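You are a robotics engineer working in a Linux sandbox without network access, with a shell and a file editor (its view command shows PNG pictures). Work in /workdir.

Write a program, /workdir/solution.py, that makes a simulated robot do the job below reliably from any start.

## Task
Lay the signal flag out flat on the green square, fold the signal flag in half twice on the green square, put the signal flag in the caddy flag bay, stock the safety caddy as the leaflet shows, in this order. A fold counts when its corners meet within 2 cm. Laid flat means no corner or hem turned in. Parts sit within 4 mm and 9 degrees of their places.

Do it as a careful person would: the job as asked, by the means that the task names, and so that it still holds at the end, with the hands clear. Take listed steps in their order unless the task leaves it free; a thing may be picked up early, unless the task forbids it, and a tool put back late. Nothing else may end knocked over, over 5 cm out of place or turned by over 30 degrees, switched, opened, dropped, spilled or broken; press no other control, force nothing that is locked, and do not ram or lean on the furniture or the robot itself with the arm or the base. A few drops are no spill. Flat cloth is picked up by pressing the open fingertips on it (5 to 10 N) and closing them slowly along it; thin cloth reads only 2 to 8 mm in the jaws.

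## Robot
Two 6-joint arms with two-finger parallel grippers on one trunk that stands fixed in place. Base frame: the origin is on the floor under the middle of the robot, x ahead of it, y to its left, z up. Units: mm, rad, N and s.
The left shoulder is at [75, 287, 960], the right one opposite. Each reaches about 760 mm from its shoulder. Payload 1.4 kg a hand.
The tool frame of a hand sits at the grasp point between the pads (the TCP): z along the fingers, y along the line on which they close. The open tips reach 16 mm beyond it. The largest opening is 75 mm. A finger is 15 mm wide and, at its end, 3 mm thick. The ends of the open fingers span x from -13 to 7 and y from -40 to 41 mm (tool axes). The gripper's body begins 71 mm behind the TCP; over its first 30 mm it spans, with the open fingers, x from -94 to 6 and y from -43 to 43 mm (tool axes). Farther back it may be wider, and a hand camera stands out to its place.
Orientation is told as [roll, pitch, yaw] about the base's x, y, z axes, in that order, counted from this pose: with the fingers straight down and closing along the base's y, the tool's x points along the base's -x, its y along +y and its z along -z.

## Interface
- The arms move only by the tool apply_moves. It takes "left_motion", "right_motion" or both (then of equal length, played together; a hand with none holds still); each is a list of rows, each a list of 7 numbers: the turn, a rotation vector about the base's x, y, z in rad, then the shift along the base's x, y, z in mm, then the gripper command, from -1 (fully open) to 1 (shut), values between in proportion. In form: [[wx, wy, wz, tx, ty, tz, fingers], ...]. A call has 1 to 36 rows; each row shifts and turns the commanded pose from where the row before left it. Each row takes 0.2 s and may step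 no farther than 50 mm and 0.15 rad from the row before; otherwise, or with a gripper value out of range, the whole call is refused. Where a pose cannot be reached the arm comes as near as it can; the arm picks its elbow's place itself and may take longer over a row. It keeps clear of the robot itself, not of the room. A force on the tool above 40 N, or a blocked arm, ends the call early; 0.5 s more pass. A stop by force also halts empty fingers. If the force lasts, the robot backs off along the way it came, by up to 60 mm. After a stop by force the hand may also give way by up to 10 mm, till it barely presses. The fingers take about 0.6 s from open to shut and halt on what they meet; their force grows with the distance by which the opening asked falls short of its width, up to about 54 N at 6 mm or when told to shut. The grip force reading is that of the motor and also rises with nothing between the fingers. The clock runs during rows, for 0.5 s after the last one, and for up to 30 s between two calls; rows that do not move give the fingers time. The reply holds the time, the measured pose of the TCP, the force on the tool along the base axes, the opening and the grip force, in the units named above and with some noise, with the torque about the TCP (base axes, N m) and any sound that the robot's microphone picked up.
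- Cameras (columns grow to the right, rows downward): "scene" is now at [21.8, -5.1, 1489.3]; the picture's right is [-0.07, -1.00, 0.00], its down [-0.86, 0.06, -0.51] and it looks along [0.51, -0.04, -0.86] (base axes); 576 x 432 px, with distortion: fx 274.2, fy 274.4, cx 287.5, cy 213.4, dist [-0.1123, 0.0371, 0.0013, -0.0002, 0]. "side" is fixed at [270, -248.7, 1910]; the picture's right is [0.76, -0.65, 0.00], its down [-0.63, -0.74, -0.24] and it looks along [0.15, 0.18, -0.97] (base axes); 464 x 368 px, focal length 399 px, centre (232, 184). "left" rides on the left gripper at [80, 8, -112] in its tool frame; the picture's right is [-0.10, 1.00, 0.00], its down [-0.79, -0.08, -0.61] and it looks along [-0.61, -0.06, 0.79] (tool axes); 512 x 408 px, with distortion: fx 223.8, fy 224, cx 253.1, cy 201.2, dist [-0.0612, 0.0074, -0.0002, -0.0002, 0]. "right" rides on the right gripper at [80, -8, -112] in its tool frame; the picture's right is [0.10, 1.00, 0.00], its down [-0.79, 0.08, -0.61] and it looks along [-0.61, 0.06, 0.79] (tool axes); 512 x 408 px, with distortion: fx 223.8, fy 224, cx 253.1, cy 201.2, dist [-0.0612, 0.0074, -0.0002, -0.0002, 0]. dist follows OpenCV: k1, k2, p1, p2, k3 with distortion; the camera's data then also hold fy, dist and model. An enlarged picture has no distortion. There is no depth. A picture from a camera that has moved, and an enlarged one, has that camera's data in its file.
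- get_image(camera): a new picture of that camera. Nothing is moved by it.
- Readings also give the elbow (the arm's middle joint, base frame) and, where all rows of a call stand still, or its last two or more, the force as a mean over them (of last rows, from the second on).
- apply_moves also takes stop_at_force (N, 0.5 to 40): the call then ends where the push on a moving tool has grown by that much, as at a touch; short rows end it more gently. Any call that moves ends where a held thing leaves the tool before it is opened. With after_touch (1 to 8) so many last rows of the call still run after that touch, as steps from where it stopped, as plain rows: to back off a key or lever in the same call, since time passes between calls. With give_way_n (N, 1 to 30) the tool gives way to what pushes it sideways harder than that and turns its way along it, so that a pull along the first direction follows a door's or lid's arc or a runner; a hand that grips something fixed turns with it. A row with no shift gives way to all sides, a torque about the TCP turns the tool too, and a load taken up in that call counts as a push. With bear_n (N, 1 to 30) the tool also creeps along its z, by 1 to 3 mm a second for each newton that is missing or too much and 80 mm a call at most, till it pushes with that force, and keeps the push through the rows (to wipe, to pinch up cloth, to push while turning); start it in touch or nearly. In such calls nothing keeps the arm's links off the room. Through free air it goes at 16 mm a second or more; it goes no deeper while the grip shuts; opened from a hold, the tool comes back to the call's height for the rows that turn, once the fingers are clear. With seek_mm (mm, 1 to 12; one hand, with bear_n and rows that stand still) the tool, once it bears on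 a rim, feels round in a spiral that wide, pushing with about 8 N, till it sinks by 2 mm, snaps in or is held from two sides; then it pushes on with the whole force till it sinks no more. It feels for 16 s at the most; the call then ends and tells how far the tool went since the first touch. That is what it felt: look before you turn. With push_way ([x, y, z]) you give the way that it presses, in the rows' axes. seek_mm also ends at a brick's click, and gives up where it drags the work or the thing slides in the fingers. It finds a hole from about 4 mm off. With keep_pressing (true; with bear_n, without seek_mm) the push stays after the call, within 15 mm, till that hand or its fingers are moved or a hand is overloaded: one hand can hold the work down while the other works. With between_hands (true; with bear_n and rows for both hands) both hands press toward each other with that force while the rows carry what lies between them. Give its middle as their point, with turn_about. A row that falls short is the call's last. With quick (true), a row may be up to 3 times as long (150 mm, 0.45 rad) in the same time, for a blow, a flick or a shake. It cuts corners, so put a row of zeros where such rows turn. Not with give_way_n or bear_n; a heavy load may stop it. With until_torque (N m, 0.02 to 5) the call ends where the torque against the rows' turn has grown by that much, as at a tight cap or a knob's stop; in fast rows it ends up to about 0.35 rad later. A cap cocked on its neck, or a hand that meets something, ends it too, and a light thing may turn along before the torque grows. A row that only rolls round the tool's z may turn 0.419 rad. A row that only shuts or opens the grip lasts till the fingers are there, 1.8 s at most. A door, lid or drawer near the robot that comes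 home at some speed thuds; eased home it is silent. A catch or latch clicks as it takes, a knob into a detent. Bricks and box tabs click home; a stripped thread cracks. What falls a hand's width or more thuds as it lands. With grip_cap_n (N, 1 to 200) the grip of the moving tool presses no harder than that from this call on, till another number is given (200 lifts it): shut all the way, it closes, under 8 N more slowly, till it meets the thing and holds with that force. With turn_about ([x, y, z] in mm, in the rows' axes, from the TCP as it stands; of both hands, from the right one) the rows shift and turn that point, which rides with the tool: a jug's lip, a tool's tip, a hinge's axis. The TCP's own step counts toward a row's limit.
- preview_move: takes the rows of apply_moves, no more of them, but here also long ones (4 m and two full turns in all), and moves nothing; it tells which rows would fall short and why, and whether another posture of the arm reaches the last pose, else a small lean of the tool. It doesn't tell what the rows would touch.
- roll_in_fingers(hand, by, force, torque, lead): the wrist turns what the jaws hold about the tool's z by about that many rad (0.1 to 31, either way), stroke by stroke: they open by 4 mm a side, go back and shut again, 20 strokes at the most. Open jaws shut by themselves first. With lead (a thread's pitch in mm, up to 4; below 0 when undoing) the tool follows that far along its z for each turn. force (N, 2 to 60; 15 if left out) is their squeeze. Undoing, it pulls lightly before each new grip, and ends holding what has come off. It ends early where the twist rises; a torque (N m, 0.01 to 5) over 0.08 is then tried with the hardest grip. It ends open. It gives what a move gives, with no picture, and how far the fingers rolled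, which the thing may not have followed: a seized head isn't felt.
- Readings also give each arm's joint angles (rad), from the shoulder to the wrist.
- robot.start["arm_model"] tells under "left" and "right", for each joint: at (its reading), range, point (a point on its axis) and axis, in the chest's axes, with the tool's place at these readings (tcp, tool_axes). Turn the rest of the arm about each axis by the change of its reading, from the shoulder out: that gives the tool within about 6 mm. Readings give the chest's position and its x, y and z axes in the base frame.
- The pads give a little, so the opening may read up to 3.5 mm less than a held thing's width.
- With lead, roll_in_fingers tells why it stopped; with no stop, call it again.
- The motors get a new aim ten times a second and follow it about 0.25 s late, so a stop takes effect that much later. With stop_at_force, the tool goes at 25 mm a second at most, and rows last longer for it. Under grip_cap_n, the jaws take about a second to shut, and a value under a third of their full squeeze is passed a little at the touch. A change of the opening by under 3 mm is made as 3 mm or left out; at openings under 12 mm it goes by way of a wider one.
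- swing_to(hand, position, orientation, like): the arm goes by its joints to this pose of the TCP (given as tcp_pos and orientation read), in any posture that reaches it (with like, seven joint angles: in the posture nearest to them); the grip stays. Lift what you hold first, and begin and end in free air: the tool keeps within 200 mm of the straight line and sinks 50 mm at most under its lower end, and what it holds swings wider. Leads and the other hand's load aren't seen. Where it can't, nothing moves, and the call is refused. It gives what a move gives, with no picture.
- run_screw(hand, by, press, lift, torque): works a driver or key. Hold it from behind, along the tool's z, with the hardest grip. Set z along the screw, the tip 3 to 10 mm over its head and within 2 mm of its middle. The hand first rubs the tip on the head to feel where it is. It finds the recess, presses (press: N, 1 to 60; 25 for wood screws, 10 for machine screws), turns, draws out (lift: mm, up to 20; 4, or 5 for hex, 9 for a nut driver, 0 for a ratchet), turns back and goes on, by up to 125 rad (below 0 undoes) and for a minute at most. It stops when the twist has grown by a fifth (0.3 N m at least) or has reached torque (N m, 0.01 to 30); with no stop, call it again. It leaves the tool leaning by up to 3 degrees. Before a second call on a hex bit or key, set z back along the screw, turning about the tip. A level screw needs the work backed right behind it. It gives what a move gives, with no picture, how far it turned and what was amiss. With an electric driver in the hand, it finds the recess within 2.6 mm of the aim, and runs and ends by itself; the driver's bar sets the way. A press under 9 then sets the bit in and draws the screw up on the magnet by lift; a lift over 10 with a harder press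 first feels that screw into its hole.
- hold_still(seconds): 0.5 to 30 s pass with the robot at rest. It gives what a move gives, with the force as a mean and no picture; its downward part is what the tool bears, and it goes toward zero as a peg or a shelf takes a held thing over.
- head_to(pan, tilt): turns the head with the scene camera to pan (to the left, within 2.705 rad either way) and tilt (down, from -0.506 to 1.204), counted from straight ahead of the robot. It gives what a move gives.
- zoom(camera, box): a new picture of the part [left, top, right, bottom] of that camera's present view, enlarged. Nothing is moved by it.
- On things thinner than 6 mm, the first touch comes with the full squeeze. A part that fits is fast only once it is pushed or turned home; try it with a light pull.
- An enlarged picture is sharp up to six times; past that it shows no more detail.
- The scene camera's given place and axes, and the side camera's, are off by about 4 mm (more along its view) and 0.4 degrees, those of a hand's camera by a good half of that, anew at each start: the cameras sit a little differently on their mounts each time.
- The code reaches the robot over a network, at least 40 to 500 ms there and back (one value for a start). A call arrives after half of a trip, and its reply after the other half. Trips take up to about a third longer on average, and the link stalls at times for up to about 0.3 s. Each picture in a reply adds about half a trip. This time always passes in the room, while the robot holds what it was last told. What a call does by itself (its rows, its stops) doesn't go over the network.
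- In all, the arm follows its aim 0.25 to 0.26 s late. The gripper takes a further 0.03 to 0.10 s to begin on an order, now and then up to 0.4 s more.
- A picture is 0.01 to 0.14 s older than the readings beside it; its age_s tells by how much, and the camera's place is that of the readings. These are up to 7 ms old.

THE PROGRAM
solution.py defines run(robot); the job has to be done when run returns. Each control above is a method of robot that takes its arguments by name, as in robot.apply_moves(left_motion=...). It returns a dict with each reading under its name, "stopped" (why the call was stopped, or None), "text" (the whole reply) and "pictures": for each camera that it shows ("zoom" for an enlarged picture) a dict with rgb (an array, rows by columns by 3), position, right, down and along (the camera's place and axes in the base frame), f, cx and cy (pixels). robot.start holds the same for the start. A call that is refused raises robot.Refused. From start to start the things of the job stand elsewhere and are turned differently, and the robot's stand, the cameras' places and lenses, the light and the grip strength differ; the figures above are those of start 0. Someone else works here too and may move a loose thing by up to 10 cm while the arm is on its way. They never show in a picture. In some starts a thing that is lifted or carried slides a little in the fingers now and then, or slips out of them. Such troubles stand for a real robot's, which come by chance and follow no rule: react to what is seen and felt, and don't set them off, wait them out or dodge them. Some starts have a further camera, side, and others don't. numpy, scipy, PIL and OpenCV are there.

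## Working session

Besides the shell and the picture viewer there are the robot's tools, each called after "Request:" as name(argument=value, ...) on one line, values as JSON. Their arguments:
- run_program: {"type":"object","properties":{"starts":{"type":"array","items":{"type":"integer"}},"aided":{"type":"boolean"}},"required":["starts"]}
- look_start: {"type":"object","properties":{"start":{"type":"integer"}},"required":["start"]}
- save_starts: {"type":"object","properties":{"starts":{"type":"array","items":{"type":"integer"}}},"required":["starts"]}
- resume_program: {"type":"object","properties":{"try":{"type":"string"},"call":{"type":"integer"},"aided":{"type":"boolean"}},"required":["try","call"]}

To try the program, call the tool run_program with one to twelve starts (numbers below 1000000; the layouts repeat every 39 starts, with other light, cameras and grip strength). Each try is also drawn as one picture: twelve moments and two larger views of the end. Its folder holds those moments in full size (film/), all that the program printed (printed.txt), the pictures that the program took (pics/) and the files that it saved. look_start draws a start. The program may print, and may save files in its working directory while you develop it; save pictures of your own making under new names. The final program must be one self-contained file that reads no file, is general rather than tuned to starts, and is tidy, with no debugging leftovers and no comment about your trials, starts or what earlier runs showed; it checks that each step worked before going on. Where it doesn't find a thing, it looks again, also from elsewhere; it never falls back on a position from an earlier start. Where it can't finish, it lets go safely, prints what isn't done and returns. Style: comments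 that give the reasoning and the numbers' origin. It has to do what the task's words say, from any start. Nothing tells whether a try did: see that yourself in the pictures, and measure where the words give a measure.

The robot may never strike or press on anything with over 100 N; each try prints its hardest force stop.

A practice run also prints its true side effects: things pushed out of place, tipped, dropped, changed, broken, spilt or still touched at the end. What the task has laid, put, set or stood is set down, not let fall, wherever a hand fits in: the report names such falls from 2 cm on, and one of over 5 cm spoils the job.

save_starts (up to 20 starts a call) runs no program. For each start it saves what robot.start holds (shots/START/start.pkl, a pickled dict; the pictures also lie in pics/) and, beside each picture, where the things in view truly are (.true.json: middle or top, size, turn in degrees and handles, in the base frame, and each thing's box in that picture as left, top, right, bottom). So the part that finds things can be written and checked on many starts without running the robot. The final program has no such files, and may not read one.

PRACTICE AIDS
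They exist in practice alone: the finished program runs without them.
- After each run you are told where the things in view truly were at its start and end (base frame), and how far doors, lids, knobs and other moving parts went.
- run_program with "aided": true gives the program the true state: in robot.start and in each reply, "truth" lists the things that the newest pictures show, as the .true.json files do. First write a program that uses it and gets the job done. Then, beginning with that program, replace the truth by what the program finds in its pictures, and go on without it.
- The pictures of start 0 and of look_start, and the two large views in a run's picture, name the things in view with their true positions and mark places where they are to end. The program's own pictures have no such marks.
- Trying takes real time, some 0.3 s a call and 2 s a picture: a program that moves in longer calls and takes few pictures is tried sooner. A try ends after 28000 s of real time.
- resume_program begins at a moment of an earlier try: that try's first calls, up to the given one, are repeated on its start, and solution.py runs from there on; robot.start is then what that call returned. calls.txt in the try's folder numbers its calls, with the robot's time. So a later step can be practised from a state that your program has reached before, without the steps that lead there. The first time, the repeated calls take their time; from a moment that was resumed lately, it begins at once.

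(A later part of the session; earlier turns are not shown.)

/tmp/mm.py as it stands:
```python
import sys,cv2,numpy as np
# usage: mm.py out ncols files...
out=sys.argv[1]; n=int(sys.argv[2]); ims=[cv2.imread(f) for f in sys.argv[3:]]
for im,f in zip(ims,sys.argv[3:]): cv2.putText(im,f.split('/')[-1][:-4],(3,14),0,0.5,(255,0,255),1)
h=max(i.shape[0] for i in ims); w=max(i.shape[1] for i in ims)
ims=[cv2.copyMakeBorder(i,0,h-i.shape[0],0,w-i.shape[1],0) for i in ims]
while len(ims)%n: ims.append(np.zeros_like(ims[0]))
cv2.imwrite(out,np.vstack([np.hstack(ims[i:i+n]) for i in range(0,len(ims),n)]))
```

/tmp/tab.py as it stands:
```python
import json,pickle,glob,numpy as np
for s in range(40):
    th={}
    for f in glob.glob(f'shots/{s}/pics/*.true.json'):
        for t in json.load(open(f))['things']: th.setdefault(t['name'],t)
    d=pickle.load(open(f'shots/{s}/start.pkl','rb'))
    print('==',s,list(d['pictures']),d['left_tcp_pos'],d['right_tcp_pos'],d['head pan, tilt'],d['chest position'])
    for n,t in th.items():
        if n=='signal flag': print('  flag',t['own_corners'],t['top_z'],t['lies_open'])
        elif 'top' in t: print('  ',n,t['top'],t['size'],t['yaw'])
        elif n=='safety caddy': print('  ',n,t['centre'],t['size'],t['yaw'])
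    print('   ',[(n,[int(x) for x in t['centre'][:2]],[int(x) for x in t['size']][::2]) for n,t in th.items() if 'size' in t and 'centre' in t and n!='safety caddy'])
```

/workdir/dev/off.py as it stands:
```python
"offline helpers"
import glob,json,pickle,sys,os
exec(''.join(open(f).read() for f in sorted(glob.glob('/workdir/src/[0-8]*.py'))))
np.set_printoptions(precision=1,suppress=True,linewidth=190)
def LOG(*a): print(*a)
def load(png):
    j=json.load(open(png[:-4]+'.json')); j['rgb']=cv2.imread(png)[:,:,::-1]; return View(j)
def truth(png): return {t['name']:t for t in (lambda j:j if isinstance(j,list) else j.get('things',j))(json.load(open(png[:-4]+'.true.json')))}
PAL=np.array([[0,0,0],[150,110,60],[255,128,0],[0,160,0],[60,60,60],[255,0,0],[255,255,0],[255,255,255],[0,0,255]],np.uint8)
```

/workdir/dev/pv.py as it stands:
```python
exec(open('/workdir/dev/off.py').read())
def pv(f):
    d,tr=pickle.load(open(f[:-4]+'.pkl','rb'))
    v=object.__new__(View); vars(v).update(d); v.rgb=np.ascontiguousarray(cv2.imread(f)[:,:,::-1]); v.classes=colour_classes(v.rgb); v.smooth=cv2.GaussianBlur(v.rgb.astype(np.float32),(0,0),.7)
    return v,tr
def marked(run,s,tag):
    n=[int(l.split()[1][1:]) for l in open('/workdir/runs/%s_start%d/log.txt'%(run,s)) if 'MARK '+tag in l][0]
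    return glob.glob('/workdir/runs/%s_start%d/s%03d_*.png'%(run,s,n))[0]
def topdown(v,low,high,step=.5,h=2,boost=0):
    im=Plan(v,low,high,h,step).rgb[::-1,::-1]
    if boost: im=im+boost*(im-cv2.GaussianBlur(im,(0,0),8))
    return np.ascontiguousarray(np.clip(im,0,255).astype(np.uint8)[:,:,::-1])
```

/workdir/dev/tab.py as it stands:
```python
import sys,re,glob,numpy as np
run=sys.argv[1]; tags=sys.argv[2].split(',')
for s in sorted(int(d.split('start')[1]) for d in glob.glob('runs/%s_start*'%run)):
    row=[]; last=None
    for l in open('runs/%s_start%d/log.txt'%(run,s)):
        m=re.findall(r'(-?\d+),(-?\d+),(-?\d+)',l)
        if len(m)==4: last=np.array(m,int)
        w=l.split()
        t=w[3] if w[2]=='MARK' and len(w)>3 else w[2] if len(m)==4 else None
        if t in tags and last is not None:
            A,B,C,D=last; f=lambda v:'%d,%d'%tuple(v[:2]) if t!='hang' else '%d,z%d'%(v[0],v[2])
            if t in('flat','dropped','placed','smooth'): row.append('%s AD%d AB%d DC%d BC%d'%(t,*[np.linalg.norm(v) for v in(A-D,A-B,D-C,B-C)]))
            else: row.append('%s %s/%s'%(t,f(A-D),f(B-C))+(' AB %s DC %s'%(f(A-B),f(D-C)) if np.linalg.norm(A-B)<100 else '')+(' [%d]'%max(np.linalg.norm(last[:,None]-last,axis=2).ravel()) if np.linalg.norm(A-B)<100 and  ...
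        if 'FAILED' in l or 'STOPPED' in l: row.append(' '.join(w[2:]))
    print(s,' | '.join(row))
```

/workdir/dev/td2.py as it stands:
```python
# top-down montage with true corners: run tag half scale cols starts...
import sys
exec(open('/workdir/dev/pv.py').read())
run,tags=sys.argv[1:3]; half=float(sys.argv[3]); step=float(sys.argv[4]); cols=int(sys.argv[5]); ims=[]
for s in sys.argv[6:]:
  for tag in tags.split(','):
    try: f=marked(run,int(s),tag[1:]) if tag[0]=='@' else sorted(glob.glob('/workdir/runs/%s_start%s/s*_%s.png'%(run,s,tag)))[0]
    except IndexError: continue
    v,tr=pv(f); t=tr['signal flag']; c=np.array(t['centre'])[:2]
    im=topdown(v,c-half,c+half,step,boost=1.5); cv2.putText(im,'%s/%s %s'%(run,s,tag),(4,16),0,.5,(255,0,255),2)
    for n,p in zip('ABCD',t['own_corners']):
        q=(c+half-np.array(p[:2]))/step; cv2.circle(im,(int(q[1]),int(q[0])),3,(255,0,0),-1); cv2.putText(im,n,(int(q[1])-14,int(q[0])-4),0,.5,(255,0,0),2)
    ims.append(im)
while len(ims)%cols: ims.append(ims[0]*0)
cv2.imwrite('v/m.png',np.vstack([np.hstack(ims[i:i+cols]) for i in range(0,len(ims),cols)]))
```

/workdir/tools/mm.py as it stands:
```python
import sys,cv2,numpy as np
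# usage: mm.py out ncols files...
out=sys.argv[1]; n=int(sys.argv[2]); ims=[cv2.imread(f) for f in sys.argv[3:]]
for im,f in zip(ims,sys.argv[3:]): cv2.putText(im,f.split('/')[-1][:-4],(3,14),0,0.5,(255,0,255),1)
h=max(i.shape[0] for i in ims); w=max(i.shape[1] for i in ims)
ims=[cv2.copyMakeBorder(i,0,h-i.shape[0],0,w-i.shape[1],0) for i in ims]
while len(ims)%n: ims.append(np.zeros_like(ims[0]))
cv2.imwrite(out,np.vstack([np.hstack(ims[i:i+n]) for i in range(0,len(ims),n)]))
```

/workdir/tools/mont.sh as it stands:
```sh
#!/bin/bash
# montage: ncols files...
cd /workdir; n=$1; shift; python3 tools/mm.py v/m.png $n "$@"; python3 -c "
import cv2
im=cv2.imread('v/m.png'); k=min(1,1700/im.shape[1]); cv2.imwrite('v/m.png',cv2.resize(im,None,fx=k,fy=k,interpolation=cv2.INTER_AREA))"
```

```bash
cd /workdir && for s in 22 24 29 25; do echo == $s; n=$(grep -m1 took runs/135_start$s/log.txt | awk '{print $2}' | tr -d '#'); awk -v n=$n '$1>=n-7 && $1<=n' runs/135_start$s/trace.txt | cut -c1-250; done; d=$(ls -d runs/134_start* | head -3); for x in $d; do echo == $x; n=$(grep -m1 took $x/log.txt | awk '{print $2}' | tr -d '#'); awk -v n=$n '$1>=n-7 && $1<=n' $x/trace.txt | cut -c1-250; done
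```

```text
== 22
175 416.4 left 3 {} [401.3, -113.3, 794.8] [0.016, -0.314, -0.067] [0.2, 0.2, 1.3] [0.02, 0.0, -0.03] 50.0 0.1 None []
176 417.9 left 4 {} [404.1, -113.3, 780.1] [0.014, -0.316, -0.063] [-0.6, 0.2, 1.2] [0.06, 0.04, 0.0] 50.0 0.0 None []
177 419.4 left 4 {} [404.4, -112.1, 765.3] [0.017, -0.314, -0.061] [-2.1, 3.2, 1.4] [0.02, 0.04, -0.03] 50.0 0.0 None []
178 420.9 left 4 {} [404.3, -113.3, 759.2] [0.016, -0.314, -0.063] [-3.2, 4.1, 5.7] [0.13, 0.05, -0.01] 50.0 0.1 None []
179 422.4 left 4 {'bear_n': 7, 'push_way': [0, 0, -1]} [404.7, -113.1, 758.8] [0.017, -0.314, -0.063] [-4.7, 4.4, 8.3] [0.09, 0.03, 0.04] 50.0 0.2 None []
180 425.5 left 12 {'bear_n': 7, 'push_way': [0, 0, -1]} [407.3, -102.9, 759.3] [0.004, -0.328, -0.05] [0.8, -3.6, 9.3] [0.14, 0.04, 0.02] 17.3 0.1 None []
181 426.9 left 1 {} [408.1, -97.6, 759.7] [-0.01, -0.334, -0.04] [0.6, -3.1, 8.0] [0.03, 0.04, 0.01] 1.4 58.8 None []
182 428.8 left 6 {} [405.0, -92.9, 772.6] [0.007, -0.318, -0.045] [-0.4, 1.0, -1.3] [0.0, -0.02, -0.01] 1.4 58.7 None []
== 24
165 363.4 left 3 {} [413.8, 38.7, 794.8] [-0.004, -0.024, 0.021] [-1.1, 0.3, 1.1] [0.0, 0.02, -0.05] 50.0 0.0 None []
166 364.8 left 4 {} [414.5, 38.4, 781.5] [-0.003, -0.024, 0.023] [-0.5, -0.9, 2.4] [-0.01, 0.02, -0.01] 50.0 0.1 None []
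167 366.2 left 4 {} [414.7, 38.4, 768.2] [-0.003, -0.024, 0.023] [-1.2, 0.7, 0.4] [-0.01, 0.01, -0.01] 50.0 0.0 None []
168 367.7 left 4 {} [413.9, 38.4, 758.0] [-0.002, -0.021, 0.023] [-2.3, 1.5, 7.0] [-0.14, -0.05, -0.04] 49.9 0.1 None []
169 369.1 left 4 {'bear_n': 7, 'push_way': [0, 0, -1]} [413.9, 38.5, 757.8] [-0.002, -0.021, 0.023] [-2.6, 2.0, 7.6] [-0.19, -0.06, -0.05] 49.9 0.0 None []
170 372.1 left 12 {'bear_n': 7, 'push_way': [0, 0, -1]} [414.8, 48.6, 757.8] [-0.018, -0.019, 0.04] [3.1, -3.7, 9.4] [0.14, -0.06, 0.01] 18.4 0.0 None []
171 373.4 left 1 {} [413.5, 54.7, 758.1] [-0.023, -0.014, 0.042] [2.0, -3.0, 9.5] [0.07, -0.04, -0.01] 1.6 17.3 None []
172 375.2 left 6 {} [414.0, 59.8, 771.8] [-0.004, -0.019, 0.037] [1.2, -1.4, -1.5] [-0.04, 0.04, 0.02] 1.6 17.7 None []
== 29
174 368.4 left 3 {} [423.0, -12.4, 796.3] [0.042, -0.008, 0.105] [0.5, 0.1, 1.5] [-0.06, 0.03, 0.01] 50.4 0.1 None []
175 369.8 left 4 {} [426.6, -7.6, 782.0] [0.044, -0.009, 0.115] [-0.1, 0.6, 0.6] [0.0, 0.02, 0.03] 50.4 0.0 None []
176 371.1 left 4 {} [426.3, -9.7, 767.1] [0.044, -0.009, 0.114] [0.2, 0.5, 0.9] [0.01, 0.01, 0.0] 50.4 0.0 None []
177 372.5 left 4 {} [424.8, -7.5, 756.8] [0.047, -0.005, 0.115] [-4.9, 3.2, 3.3] [-0.1, 0.0, 0.01] 50.4 0.1 None []
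178 373.9 left 4 {'bear_n': 7, 'push_way': [0, 0, -1]} [424.0, -8.5, 756.3] [0.042, 0.002, 0.114] [2.2, -0.2, 9.4] [-0.25, -0.12, 0.02] 50.1 0.0 None []
179 376.8 left 12 {'bear_n': 7, 'push_way': [0, 0, -1]} [424.7, 2.4, 756.6] [0.03, -0.009, 0.117] [4.2, -3.5, 7.9] [0.08, -0.07, 0.0] 17.7 0.0 None []
180 378.1 left 1 {} [424.3, 9.2, 756.8] [0.028, 0.002, 0.119] [0.3, -1.5, 6.5] [-0.01, -0.04, 0.01] 1.8 47.8 None []
181 379.9 left 6 {} [425.0, 13.8, 771.1] [0.044, -0.003, 0.115] [2.1, -1.5, -1.1] [-0.02, 0.01, 0.05] 1.8 47.4 None []
== 25
162 365.1 left 3 {} [416.2, 29.4, 799.2] [-0.019, -0.17, 0.016] [0.2, 0.4, 0.9] [0.0, 0.03, -0.02] 50.0 0.1 None []
163 366.6 left 4 {} [415.6, 30.3, 781.5] [-0.017, -0.169, 0.016] [0.1, -1.0, 0.4] [0.01, 0.05, -0.04] 50.0 0.1 None []
164 368.0 left 4 {} [416.0, 31.2, 768.6] [-0.019, -0.169, 0.019] [0.4, -0.2, 0.3] [-0.03, 0.06, 0.0] 50.0 0.0 None []
165 369.4 left 4 {} [415.6, 32.3, 759.7] [-0.016, -0.16, 0.021] [-3.8, 2.1, 9.1] [-0.18, 0.06, -0.02] 49.7 0.0 None []
166 370.8 left 4 {'bear_n': 7, 'push_way': [0, 0, -1]} [415.6, 32.3, 759.8] [-0.016, -0.16, 0.021] [-2.1, 1.5, 9.5] [-0.17, 0.04, -0.02] 49.7 0.1 None []
167 373.9 left 12 {'bear_n': 7, 'push_way': [0, 0, -1]} [417.5, 40.8, 760.2] [-0.038, -0.166, 0.035] [1.5, -3.0, 8.4] [0.13, 0.07, 0.04] 18.4 0.1 None []
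168 374.7 left 1 {} [418.0, 46.6, 760.2] [-0.045, -0.164, 0.037] [1.6, -3.0, 9.3] [0.06, 0.04, 0.01] 0.0 1.0 None []
169 376.5 left 6 {} [417.3, 52.3, 774.0] [-0.023, -0.168, 0.028] [-0.2, -0.4, -1.1] [-0.04, -0.01, 0.02] 0.0 0.0 None []
== runs/134_start1
164 356.0 left 4 {} [384.8, 454.6, 772.1] [-0.053, 0.087, 0.024] [-1.0, 0.1, 1.3] [-0.01, 0.01, 0.06] 46.6 0.1 None []
165 357.4 left 4 {} [385.3, 454.8, 760.5] [-0.053, 0.087, 0.023] [-0.2, 0.1, -0.1] [-0.02, 0.03, 0.05] 46.6 0.0 None []
166 358.8 left 4 {'bear_n': 8, 'push_way': [0, 0, -1]} [384.2, 454.6, 757.3] [-0.052, 0.093, 0.023] [0.2, 0.1, 14.0] [0.11, -0.22, 0.05] 46.2 0.0 None []
168 362.0 left 12 {'bear_n': 8, 'push_way': [0, 0, -1]} [384.5, 445.5, 758.2] [-0.044, 0.091, 0.002] [0.7, 1.5, 8.4] [-0.09, -0.14, -0.03] 17.7 0.0 None []
170 363.5 left 1 {} [383.9, 439.2, 758.0] [-0.037, 0.092, 0.004] [-2.5, 1.4, 7.3] [0.01, -0.06, -0.01] 1.7 50.8 None []
171 365.3 left 6 {} [384.7, 437.3, 773.6] [-0.049, 0.089, 0.005] [0.3, -0.5, -1.4] [0.04, -0.01, -0.03] 1.7 51.0 None []
== runs/134_start10
186 428.4 left 4 {} [395.8, 355.2, 767.2] [0.019, 0.07, 0.072] [0.8, 0.0, 2.0] [0.01, 0.0, 0.0] 46.1 0.2 None []
187 430.0 left 4 {} [395.4, 355.3, 757.2] [0.019, 0.072, 0.072] [0.3, 0.9, 1.9] [-0.03, -0.04, 0.0] 46.1 0.1 None []
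188 431.5 left 4 {'bear_n': 8, 'push_way': [0, 0, -1]} [395.0, 355.2, 756.3] [0.019, 0.073, 0.071] [-1.2, 1.2, 11.2] [-0.17, -0.12, 0.04] 45.9 0.1 None []
190 435.0 left 12 {'bear_n': 8, 'push_way': [0, 0, -1]} [395.3, 343.9, 756.7] [0.012, 0.075, 0.056] [-0.1, 1.5, 8.8] [-0.12, -0.1, -0.01] 17.4 0.0 None []
192 436.8 left 1 {} [395.1, 337.7, 757.1] [0.023, 0.075, 0.053] [1.0, 1.0, 7.9] [-0.05, -0.09, -0.05] 1.5 50.8 None []
193 438.8 left 6 {} [395.6, 335.9, 772.8] [0.014, 0.07, 0.059] [0.5, -0.2, -1.4] [0.03, -0.04, -0.04] 1.5 51.1 None []
== runs/134_start11
175 381.5 left 4 {} [399.1, 354.6, 770.4] [-0.019, 0.077, -0.039] [-0.4, -0.1, 1.0] [0.01, 0.03, 0.01] 58.7 0.0 None []
176 382.9 left 4 {} [399.8, 354.4, 758.6] [-0.019, 0.077, -0.039] [0.4, -0.1, 1.6] [0.0, 0.04, 0.02] 58.7 0.0 None []
177 384.3 left 4 {'bear_n': 8, 'push_way': [0, 0, -1]} [399.6, 353.6, 756.5] [-0.023, 0.079, -0.039] [0.6, -0.2, 11.8] [-0.34, -0.08, 0.04] 58.7 0.0 None []
179 387.4 left 12 {'bear_n': 8, 'push_way': [0, 0, -1]} [399.5, 338.3, 757.4] [-0.01, 0.08, -0.056] [-1.2, 1.5, 7.3] [-0.09, -0.07, -0.01] 17.6 0.1 None []
181 388.9 left 1 {} [399.2, 333.0, 757.4] [0.007, 0.084, -0.059] [3.2, 2.2, 9.8] [0.02, -0.1, 0.0] 2.2 7.3 None []
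182 390.7 left 6 {} [399.2, 329.7, 773.2] [-0.005, 0.082, -0.051] [0.7, 0.5, -0.9] [0.05, -0.02, -0.03] 2.2 7.1 None []
```

```bash
cd /workdir && sed -i "s/if 'FAILED' in l or 'STOPPED' in l/if 'FAILED' in l/" dev/tab.py; grep -n "def fold_across" -A42 dev/old50.py | cut -d- -f2- | cut -c1-170; ls -d runs/1[12]*_start* runs/13*_start* | sed 's/_start.*//' | uniq -c | awk '$1>3{printf "%s(%s) ",$2,$1}'; echo; for r in $(ls -d runs/1*_start* | sed 's/_start.*//;s/runs.//' | uniq -c | awk '$1>3{print $2}'); do n=$(cat runs/${r}_start*/log.txt 2>/dev/null| grep -c "MARK two"); [ $n -gt 0 ] && echo "$r: $(python3 dev/tab.py $r two | grep -o '\[[0-9]*\]' | tr -d '\n') n=$n"; done
```

```text
326:    def fold_across(self, strip):
        """The strip is lifted by its middle and laid down doubled in the same way."""
        arm, yaw = self.left, strip.pose[2]
        y = strip.span(1, 0, width=100).mean() + DEV_bias()
        near, far = strip.span(0, y, width=60)
        R = tool_axes(yaw)
        # Only beside the crease does a pinch raise both layers. The ridge runs right across and
        # stays standing, so it can be taken again in its middle, from where the strip hangs square.
        start, middle = placed(strip.pose, [(near + 15, y), ((near + far) / 2 - 3, y)])
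        LOG("spots", start, middle)
        pinch({arm: (start, R)}, 72, 6)
        carry({arm: [(at_height(start, 32), R)]})
        ease({arm: STILL}, 6, opening=72)
        DEV_truth(self.bench, "ridge")
        arm.go(tcp_for(at_height(middle, 32), R), R, step=8)
        arm.shift(at_height(middle, 8) - arm.tip, step=6, rest=1)
        if V['press']:
            ease({arm: at_height(middle, -2) - arm.tip}, 3)
            ease({arm: STILL}, 3, **pressing(5))
            ease({arm: STILL}, 10, opening=19, rest=1, **pressing(5))
        else:
            ease({arm: STILL}, 8, opening=19, rest=0)
        ease({arm: STILL}, 1, opening=0, rest=0)
        if V['press']:
            unload([arm])
        DEV_truth(self.bench, "regrip")
        # A long shallow drag draws the under half out straight. It ends where the right hand
        # can reach the fold, with room for a finger between fold and caddy.
        x, square = max(-95, 300 - self.bench.square[0]), tool_axes(self.bench.square[2])
        held = carry({arm: [(at_height(middle, 180), R)]}, step=10)
        DEV_truth(self.bench, "hang")
        carry({arm: [(at_height(self.on_square(x, y), 190), square) for y in (100, 200)]}, step=20)
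        way = [(160, 160), (100, 140), (20, 115), (-60, 80), (-110, 50), (-140, 20)]
        held &= carry({arm: [(at_height(self.on_square(x, y), height), square) for y, height in way]}, step=10)
        ease({arm: STILL}, 4, opening=30)
        ease({arm: np.array([0, -10, 70])}, 6)
        return held

    def square_up(self, packet):
        """Push in what sticks out at the loose corners, first at the far edge, then at the end."""
        depth = V['depth']; V['narrow'] = V['side']
        left = packet.span(1, packet.size[0] / 2 - 25, width=40)[1]
        far = packet.span(0, left - 28, width=40)[1]
runs/112(6) runs/116(12) runs/117(12) runs/118(12) runs/122(12) runs/123(12) runs/124(12) runs/125(4) runs/128(12) runs/129(10) runs/130(9) runs/131(12) runs/132(12) runs/133(8) runs/134(12) runs/135(12) 
118: [30][48][30][35][28][44][46][20][30][54] n=10
122: [60][17][33][29][29][50][33][24][22][32][39] n=12
132: [32][24][34][23][20][20][16][46][40][56] n=12
134: [94][49][45][27][61][99][86][31][52][104][37] n=12
135: [28] n=11
```

```bash
cd /workdir && tools/mont.sh 4 $(for s in 1 8 3 4; do ls runs/134_start$s/s*_hdown.png | head -1; done) $(for s in 1 8 3 4; do ls runs/134_start$s/s*_hswept.png | head -1; done)  $(for s in 1 8 3 4; do ls runs/134_start$s/s*_rlifted.png | head -1; done)
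```

```text
(no output)
```

View /workdir/v/m.png

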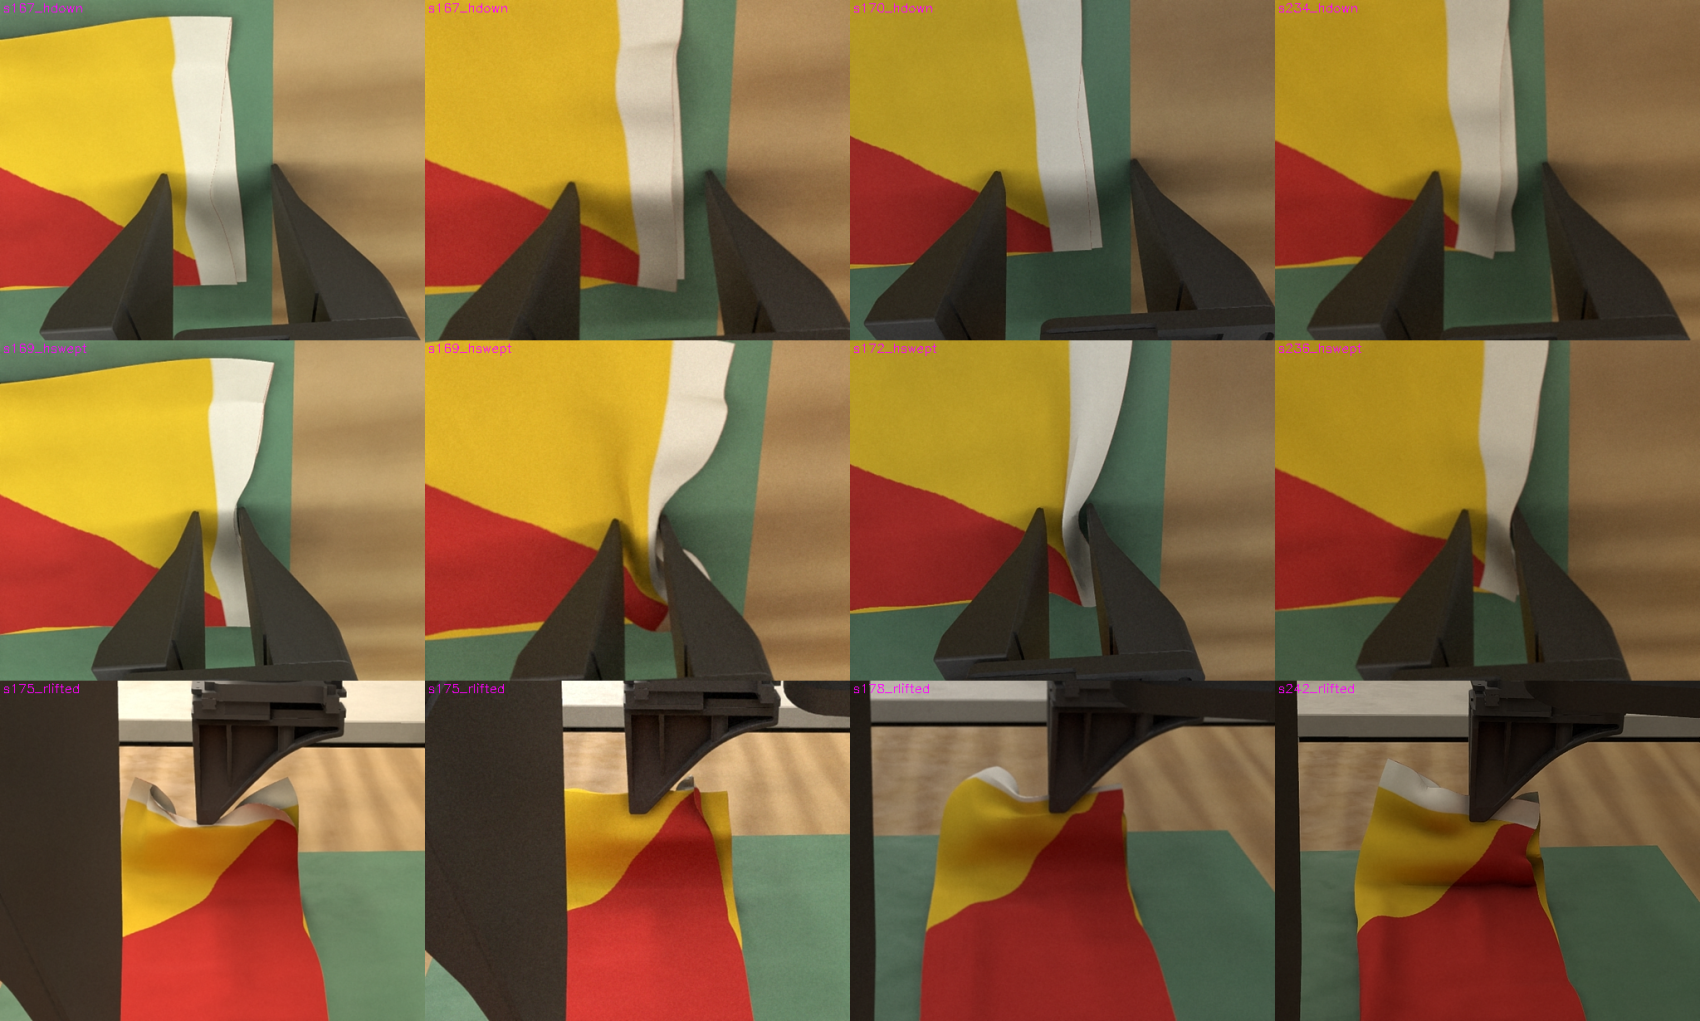

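```bash
cd /workdir && for s in 1 2 3 4 5 6 7 8 10 11 12 16; do echo "$s $(grep -E ' lifted| landed|FOLDED' runs/134_start$s/log.txt | awk '/FOLDED/{match($0,/-?[0-9]+,-?[0-9]+,-?[0-9]+ -?[0-9]+,-?[0-9]+,-?[0-9]+ -?[0-9]+,-?[0-9]+,-?[0-9]+ -?[0-9]+,-?[0-9]+,-?[0-9]+/); split(substr($0,RSTART,RLENGTH),a," "); printf "F A%s D%s | ",a[1],a[4]; next} {printf "%s A%s D%s | ",substr($3,1,3),$4,$7}')"; grep -o "'grips': [^]]*\], 'inset': [0-9]*" runs/134_start$s/log.txt; done; python3 dev/tab.py 132 one,two,squared,BAY
```

```text
1 F A457,467,0 D450,462,8 | lif A446,395,90 D441,352,79 | F A448,472,0 D443,463,23 | lif A414,403,60 D434,374,86 | F A419,471,0 D423,457,13 | lif A404,379,60 D412,363,73 | lan A420,202,10 D428,185,23 | F A422,165,50 D427,148,37 | 
'grips': [(32, 1.5), (45, 1.5), (55, 2)], 'inset': 66
2 F A446,271,0 D463,262,0 | lif A429,190,60 D450,168,94 | F A434,265,0 D456,259,18 | lif A438,177,64 D452,168,93 | lan A445,-51,10 D456,-57,40 | F A448,-68,22 D453,-103,11 | 
'grips': [(45, 0), (32, 3), (55, 2)], 'inset': 66
3 F A450,366,0 D450,360,1 | lif A449,270,61 D447,271,66 | lan A443,42,10 D440,43,14 | F A443,21,19 D439,10,18 | 
'grips': [(45, 1.5), (45, 3), (55, 2)], 'inset': 42
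4 F A443,414,0 D440,403,6 | lif A437,320,83 D438,314,76 | lan A416,67,37 D417,60,26 | F A410,36,7 D415,42,2 | 
'grips': [(32, 1.5), (45, 1.5), (55, 2)], 'inset': 42
5 F A442,362,0 D449,356,0 | lif A436,271,58 D436,278,72 | lan A437,49,6 D440,54,16 | F A443,28,23 D446,10,22 | 
'grips': [(45, 0), (32, 3), (55, 2)], 'inset': 42
6 F A453,318,5 D448,309,3 | lif A423,252,58 D438,227,82 | F A432,317,0 D435,304,7 | lif A432,226,59 D423,216,68 | lan A427,31,16 D432,17,24 | F A433,29,22 D428,5,32 | 
'grips': [(45, 1.5), (45, 3), (55, 2)], 'inset': 66
7 F A462,261,0 D460,266,0 | lif A442,210,80 D446,204,67 | lan A433,-45,40 D444,-56,22 | F A430,-45,46 D438,-128,34 | 
'grips': [(32, 1.5), (45, 1.5), (55, 2)], 'inset': 66
8 F A457,467,0 D444,461,20 | lif A442,391,56 D429,373,90 | F A443,470,2 D427,458,22 | lif A429,388,59 D426,358,95 | F A432,465,3 D428,451,19 | lif A424,364,62 D432,333,84 | F A418,438,6 D432,407,23 | lan A418,438,6 D432,407,23 | F A418,438,6 D432,407,23 | 
'grips': [(45, 0), (32, 3), (55, 2)], 'inset': 66
10 F A441,364,0 D439,361,2 | lif A432,283,78 D435,263,78 | lan A437,17,31 D440,17,29 | F A437,8,22 D440,6,23 | 
'grips': [(32, 1.5), (45, 1.5), (55, 2)], 'inset': 42
11 F A445,368,0 D446,360,1 | lif A429,281,59 D438,280,74 | lan A426,60,11 D437,58,25 | F A427,35,23 D439,5,15 | 
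'grips': [(45, 0), (32, 3), (55, 2)], 'inset': 42
12 F A456,355,0 D455,353,1 | lif A425,282,94 D427,281,86 | lan A415,75,23 D419,58,34 | F A420,72,20 D427,-18,33 | 
'grips': [(45, 1.5), (45, 3), (55, 2)], 'inset': 66
16 F A493,438,4 D481,422,13 | lif A493,347,82 D486,346,73 | lan A509,105,32 D502,105,24 | F A520,87,0 D511,95,1 | 
'grips': [(32, 1.5), (45, 1.5), (55, 2)], 'inset': 42
1 one -2,12/6,7 | two -4,15/-13,8 AB -12,5 DC -21,-2 [32] | BAY -10,19/-3,0 AB -17,9 DC -10,-10 [27]
2 one -191,25/-96,21 | two -181,-63/-91,-13 | BAY -156,-17/-86,-11 AB -71,-2 DC -1,4 [159]
3 one -248,40/-56,20 | two -162,-66/-52,4 | BAY -140,-22/-41,2
4 one 6,4/0,2 | two 3,8/-12,10 AB -4,9 DC -19,11 [24] | BAY -2,17/-15,18 AB -3,3 DC -16,4 [27]
5 one -15,5/5,13 | two -3,5/-12,-3 AB -19,4 DC -28,-4 [34] | BAY -8,8/-7,-7 AB -21,3 DC -20,-12 [32]
6 one -12,18/13,16 | two -1,23/-2,1 AB 7,18 DC 6,-4 [23] | BAY -5,25/4,-5 AB 8,16 DC 17,-14 [25]
7 one 6,7/12,8 | two 2,20/0,0 AB 2,17 DC 0,-3 [20] | BAY 4,17/3,-5 AB 5,12 DC 4,-10 [17]
8 one 7,9/6,3 | two 8,9/-16,10 AB 19,-4 DC -5,-3 [20] | BAY 3,13/-7,2 AB 19,-7 DC 9,-18 [25]
9 one 2,2/4,6 | two 13,-4/-4,2 AB 16,-3 DC -1,3 [16] | BAY 13,-2/2,-4 AB 16,-2 DC 5,-4 [20]
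10 one -4,6/-27,33 | two -1,10/-36,-26 AB 12,25 DC -23,-11 [46] | BAY -9,31/-30,-21 AB 11,27 DC -10,-25 [38]
11 one -4,12/13,17 | two 3,11/-27,14 AB -10,-1 DC -40,2 [40] | BAY -10,33/-20,14 AB -6,-7 DC -16,-26 [41]
12 one -42,-2/-11,8 | two -32,-10/-36,11 AB -20,-15 DC -24,6 [56] | BAY -36,0/-34,16 AB -25,-17 DC -23,-1 [59]
```

```bash
cd /workdir && python3 dev/td2.py 135 @two,@towed 115 0.55 4 29 && cp v/m.png v/a.png; python3 dev/td2.py 134 @two 115 0.55 4 3 4 5 10 11 16 2 6 && python3 -c "
import cv2,numpy as np
a=cv2.imread('v/a.png');b=cv2.imread('v/m.png');cv2.imwrite('v/m.png',np.vstack([a,b]))"
```

```text
(no output)
```

View /workdir/v/m.png

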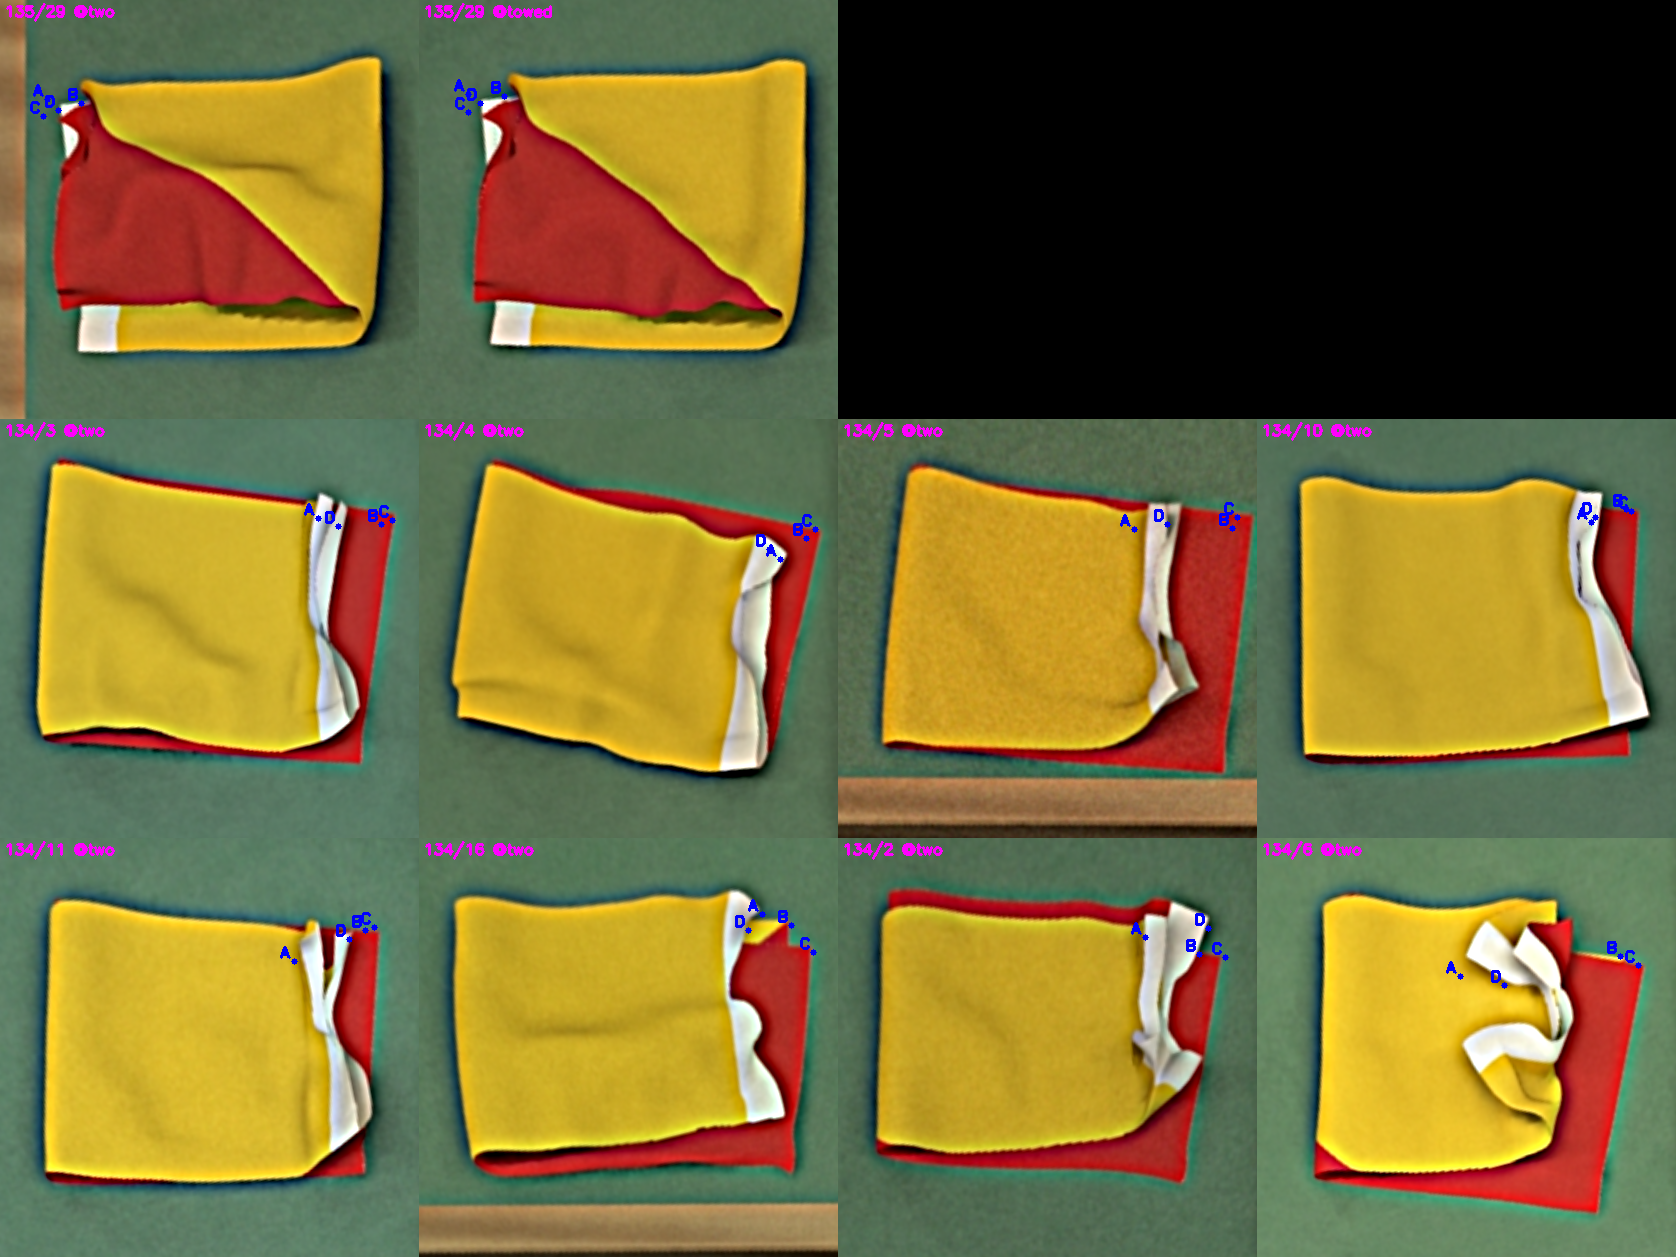

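```bash
cd /workdir && python3 - <<'E'
import cv2,numpy as np
exec(open('/workdir/dev/pv.py').read())
ims=[]
for s,f in ((25,'s175_folded'),(32,'s178_folded'),(29,'s172_folded'),(24,'s163_folded')):
    v,tr=pv('/workdir/runs/135_start%d/%s.png'%(s,f)); c=np.array(tr['signal flag']['own_corners'])[1,:2]+(-60,20)
    ims.append(topdown(v,c-90,c+90,0.45,boost=1.5))
cv2.imwrite('v/m.png',np.hstack(ims))
E
cat dev/e133.py | head -40 | cut -c1-220; grep -n "BAND\|^FLAG\|^BAY\|^CADDY\|^RIM\|^SQUARE" src/00_head.py
```

```text
16:SQUARE = (360.0, 440.0)          # green square: depth, width
18:FLAG = (305.0, 381.0)            # along the hoist, and from hoist to fly
19:BAND = 22.0                      # width of the white band at the hoist
21:CADDY = (320.0, 234.0)
22:RIM, FOAM, FLOOR = 40.0, 34.0, 4.0   # heights over the bench
23:BAY_MIDDLE, BAY = (-63.0, 0.0), (184.0, 224.0)cat: dev/e133.py: No such file or directory
```

View /workdir/v/m.png

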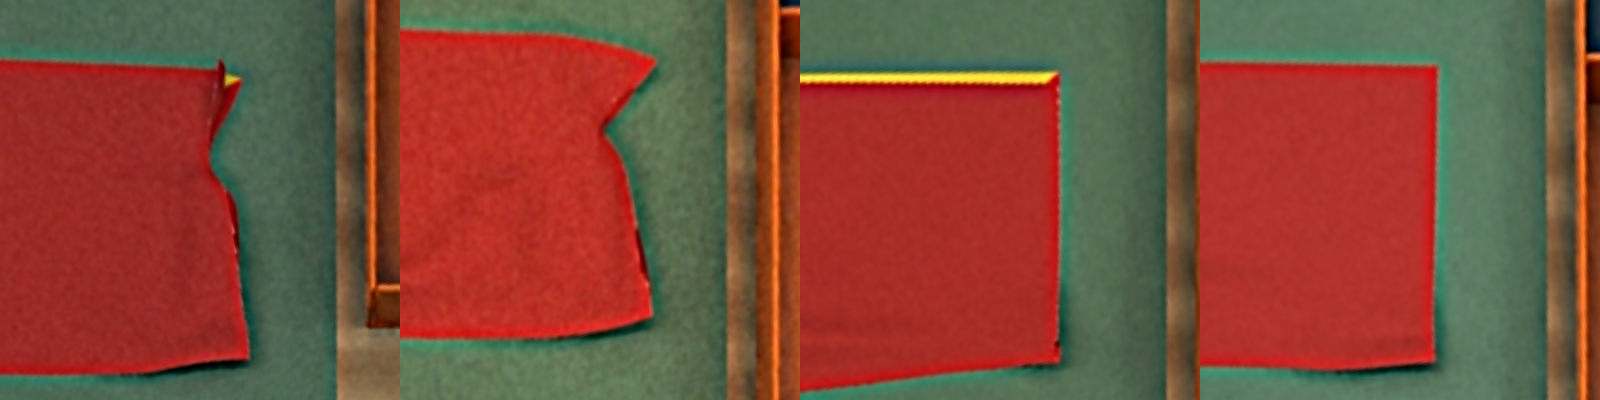

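```bash
cd /workdir && python3 - <<'E'
import re,glob,numpy as np
def C(l):
    m=re.findall(r'(-?\d+),(-?\d+),(-?\d+)',l); return np.array(m,float) if len(m)==4 else None
for run in ('135','134'):
  for d in sorted(glob.glob('runs/%s_start*'%run),key=lambda s:int(s.split('start')[1])):
    L=open(d+'/log.txt').read().split('\n'); last=None; out=[]; on=False
    for i,l in enumerate(L):
        if 'MARK one' in l: on=True
        if 'FOLDED' in l and C(l) is not None: last=C(l); yaw=float(re.findall(r'\[(.*?)\]',l)[0].split()[2])
        if on and ' took ' in l:
            e=np.array(re.findall(r'\[(.*?)\]',l)[0].split(),float)
            nx=L[i+1]; 
            if 'carried' not in nx: continue
            tip=np.array(re.findall(r'\[(.*?)\]',nx)[0].split(),float)
            lf=[x for x in L[i+1:i+4] if ' lifted' in x]
            if not lf: continue
            c=C(lf[0]); s=1 if run=='135' else -1; b,t=((1,2) if run=='135' else (0,3))
            piny=tip[1]-s*60
            out.append('carried-60: bot %.0f top %.0f lag %.1f -> z %d/%d len %.0f/%.0f'%(s*(piny-last[b,1]),s*(piny-last[t,1]),s*e[1],c[b,2],c[t,2],np.linalg.norm(c[b]-tip+[0,0,740]),np.linalg.norm(c[t]-tip+[0,0,740])))
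    print(d[5:],' | '.join(out))
E
ls runs/133_start*/ -d; python3 dev/tab.py 133 one,lifted,landed,two,squared; sed -n '/^def run/,$p' runs/133_start*/solution.py | head -16 | cut -c1-250
```

```text
135_start22 carried-60: bot 29 top 36 lag -6.7 -> z 14/53 len 113/40
135_start23 
135_start24 carried-60: bot 32 top 33 lag -5.7 -> z 0/72 len 111/31
135_start25 carried-60: bot 30 top 33 lag -5.4 -> z 0/18 len 119/101 | carried-60: bot 42 top 32 lag -5.1 -> z 0/79 len 124/32
135_start26 carried-60: bot 32 top 35 lag -5.1 -> z 0/65 len 123/40
135_start27 carried-60: bot 32 top 36 lag -6.3 -> z 0/86 len 122/39
135_start28 
135_start29 carried-60: bot 32 top 31 lag -3.6 -> z 67/78 len 22/24
135_start30 
135_start31 carried-60: bot 25 top 32 lag -4.6 -> z 3/84 len 119/35
135_start32 carried-60: bot 31 top 35 lag -6.0 -> z 0/9 len 118/116 | carried-60: bot 42 top 46 lag -3.7 -> z 0/80 len 115/25
135_start33 carried-60: bot 26 top 32 lag -6.1 -> z 0/62 len 110/29
134_start1 carried-60: bot 33 top 28 lag -6.5 -> z 90/79 len 67/59 | carried-60: bot 65 top 56 lag -5.8 -> z 60/86 len 62/58 | carried-60: bot 77 top 63 lag -4.5 -> z 60/73 len 47/39
134_start2 carried-60: bot 46 top 37 lag -8.7 -> z 60/94 len 47/69 | carried-60: bot 42 top 36 lag -6.3 -> z 64/93 len 45/64
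134_start3 carried-60: bot 44 top 38 lag -6.3 -> z 61/66 len 42/40
134_start4 carried-60: bot 30 top 19 lag -5.7 -> z 83/76 len 44/43
134_start5 carried-60: bot 45 top 39 lag -6.0 -> z 58/72 len 31/36
134_start6 carried-60: bot 47 top 38 lag -4.3 -> z 58/82 len 52/53 | carried-60: bot 69 top 56 lag -5.5 -> z 59/68 len 58/45
134_start7 carried-60: bot 31 top 36 lag -2.2 -> z 80/67 len 65/63
134_start8 carried-60: bot 46 top 40 lag -6.7 -> z 56/90 len 60/48 | carried-60: bot 53 top 41 lag -6.8 -> z 59/95 len 47/45 | carried-60: bot 74 top 60 lag -4.7 -> z 62/84 len 46/46
134_start10 carried-60: bot 33 top 30 lag -4.2 -> z 78/78 len 38/39
134_start11 carried-60: bot 48 top 40 lag -6.0 -> z 59/74 len 34/43
134_start12 carried-60: bot 46 top 44 lag -5.0 -> z 94/86 len 58/55
134_start16 carried-60: bot 35 top 19 lag -3.6 -> z 82/73 len 37/26
runs/133_start13/
runs/133_start14/
runs/133_start15/
runs/133_start17/
runs/133_start18/
runs/133_start19/
runs/133_start20/
runs/133_start21/
13 FAILED the hand finds no room to take the small bung
14 
15 FAILED the hand finds no room to take the signal horn | FAILED the hand finds no room to take the medium bung
17 
18 
19 
20 FAILED the signal horn could not be put in
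21 
def run(robot):
    n=start_number(robot)
    try:
        if n>12: return parts(robot,n)
        b=start_up(robot); LOG('start',n); mark(b,'ready')
        V.update(fly=9,press=1,bias=5,bite=32,depth=0,limit=480)
        cloth_all(b)
    except SystemExit: LOG('LIMIT')
"""Flatten and fold the signal flag, stow it, and stock the safety caddy."""
import copy
import math

import cv2
import numpy as np
from scipy import ndimage
from scipy.optimize import least_squares
```

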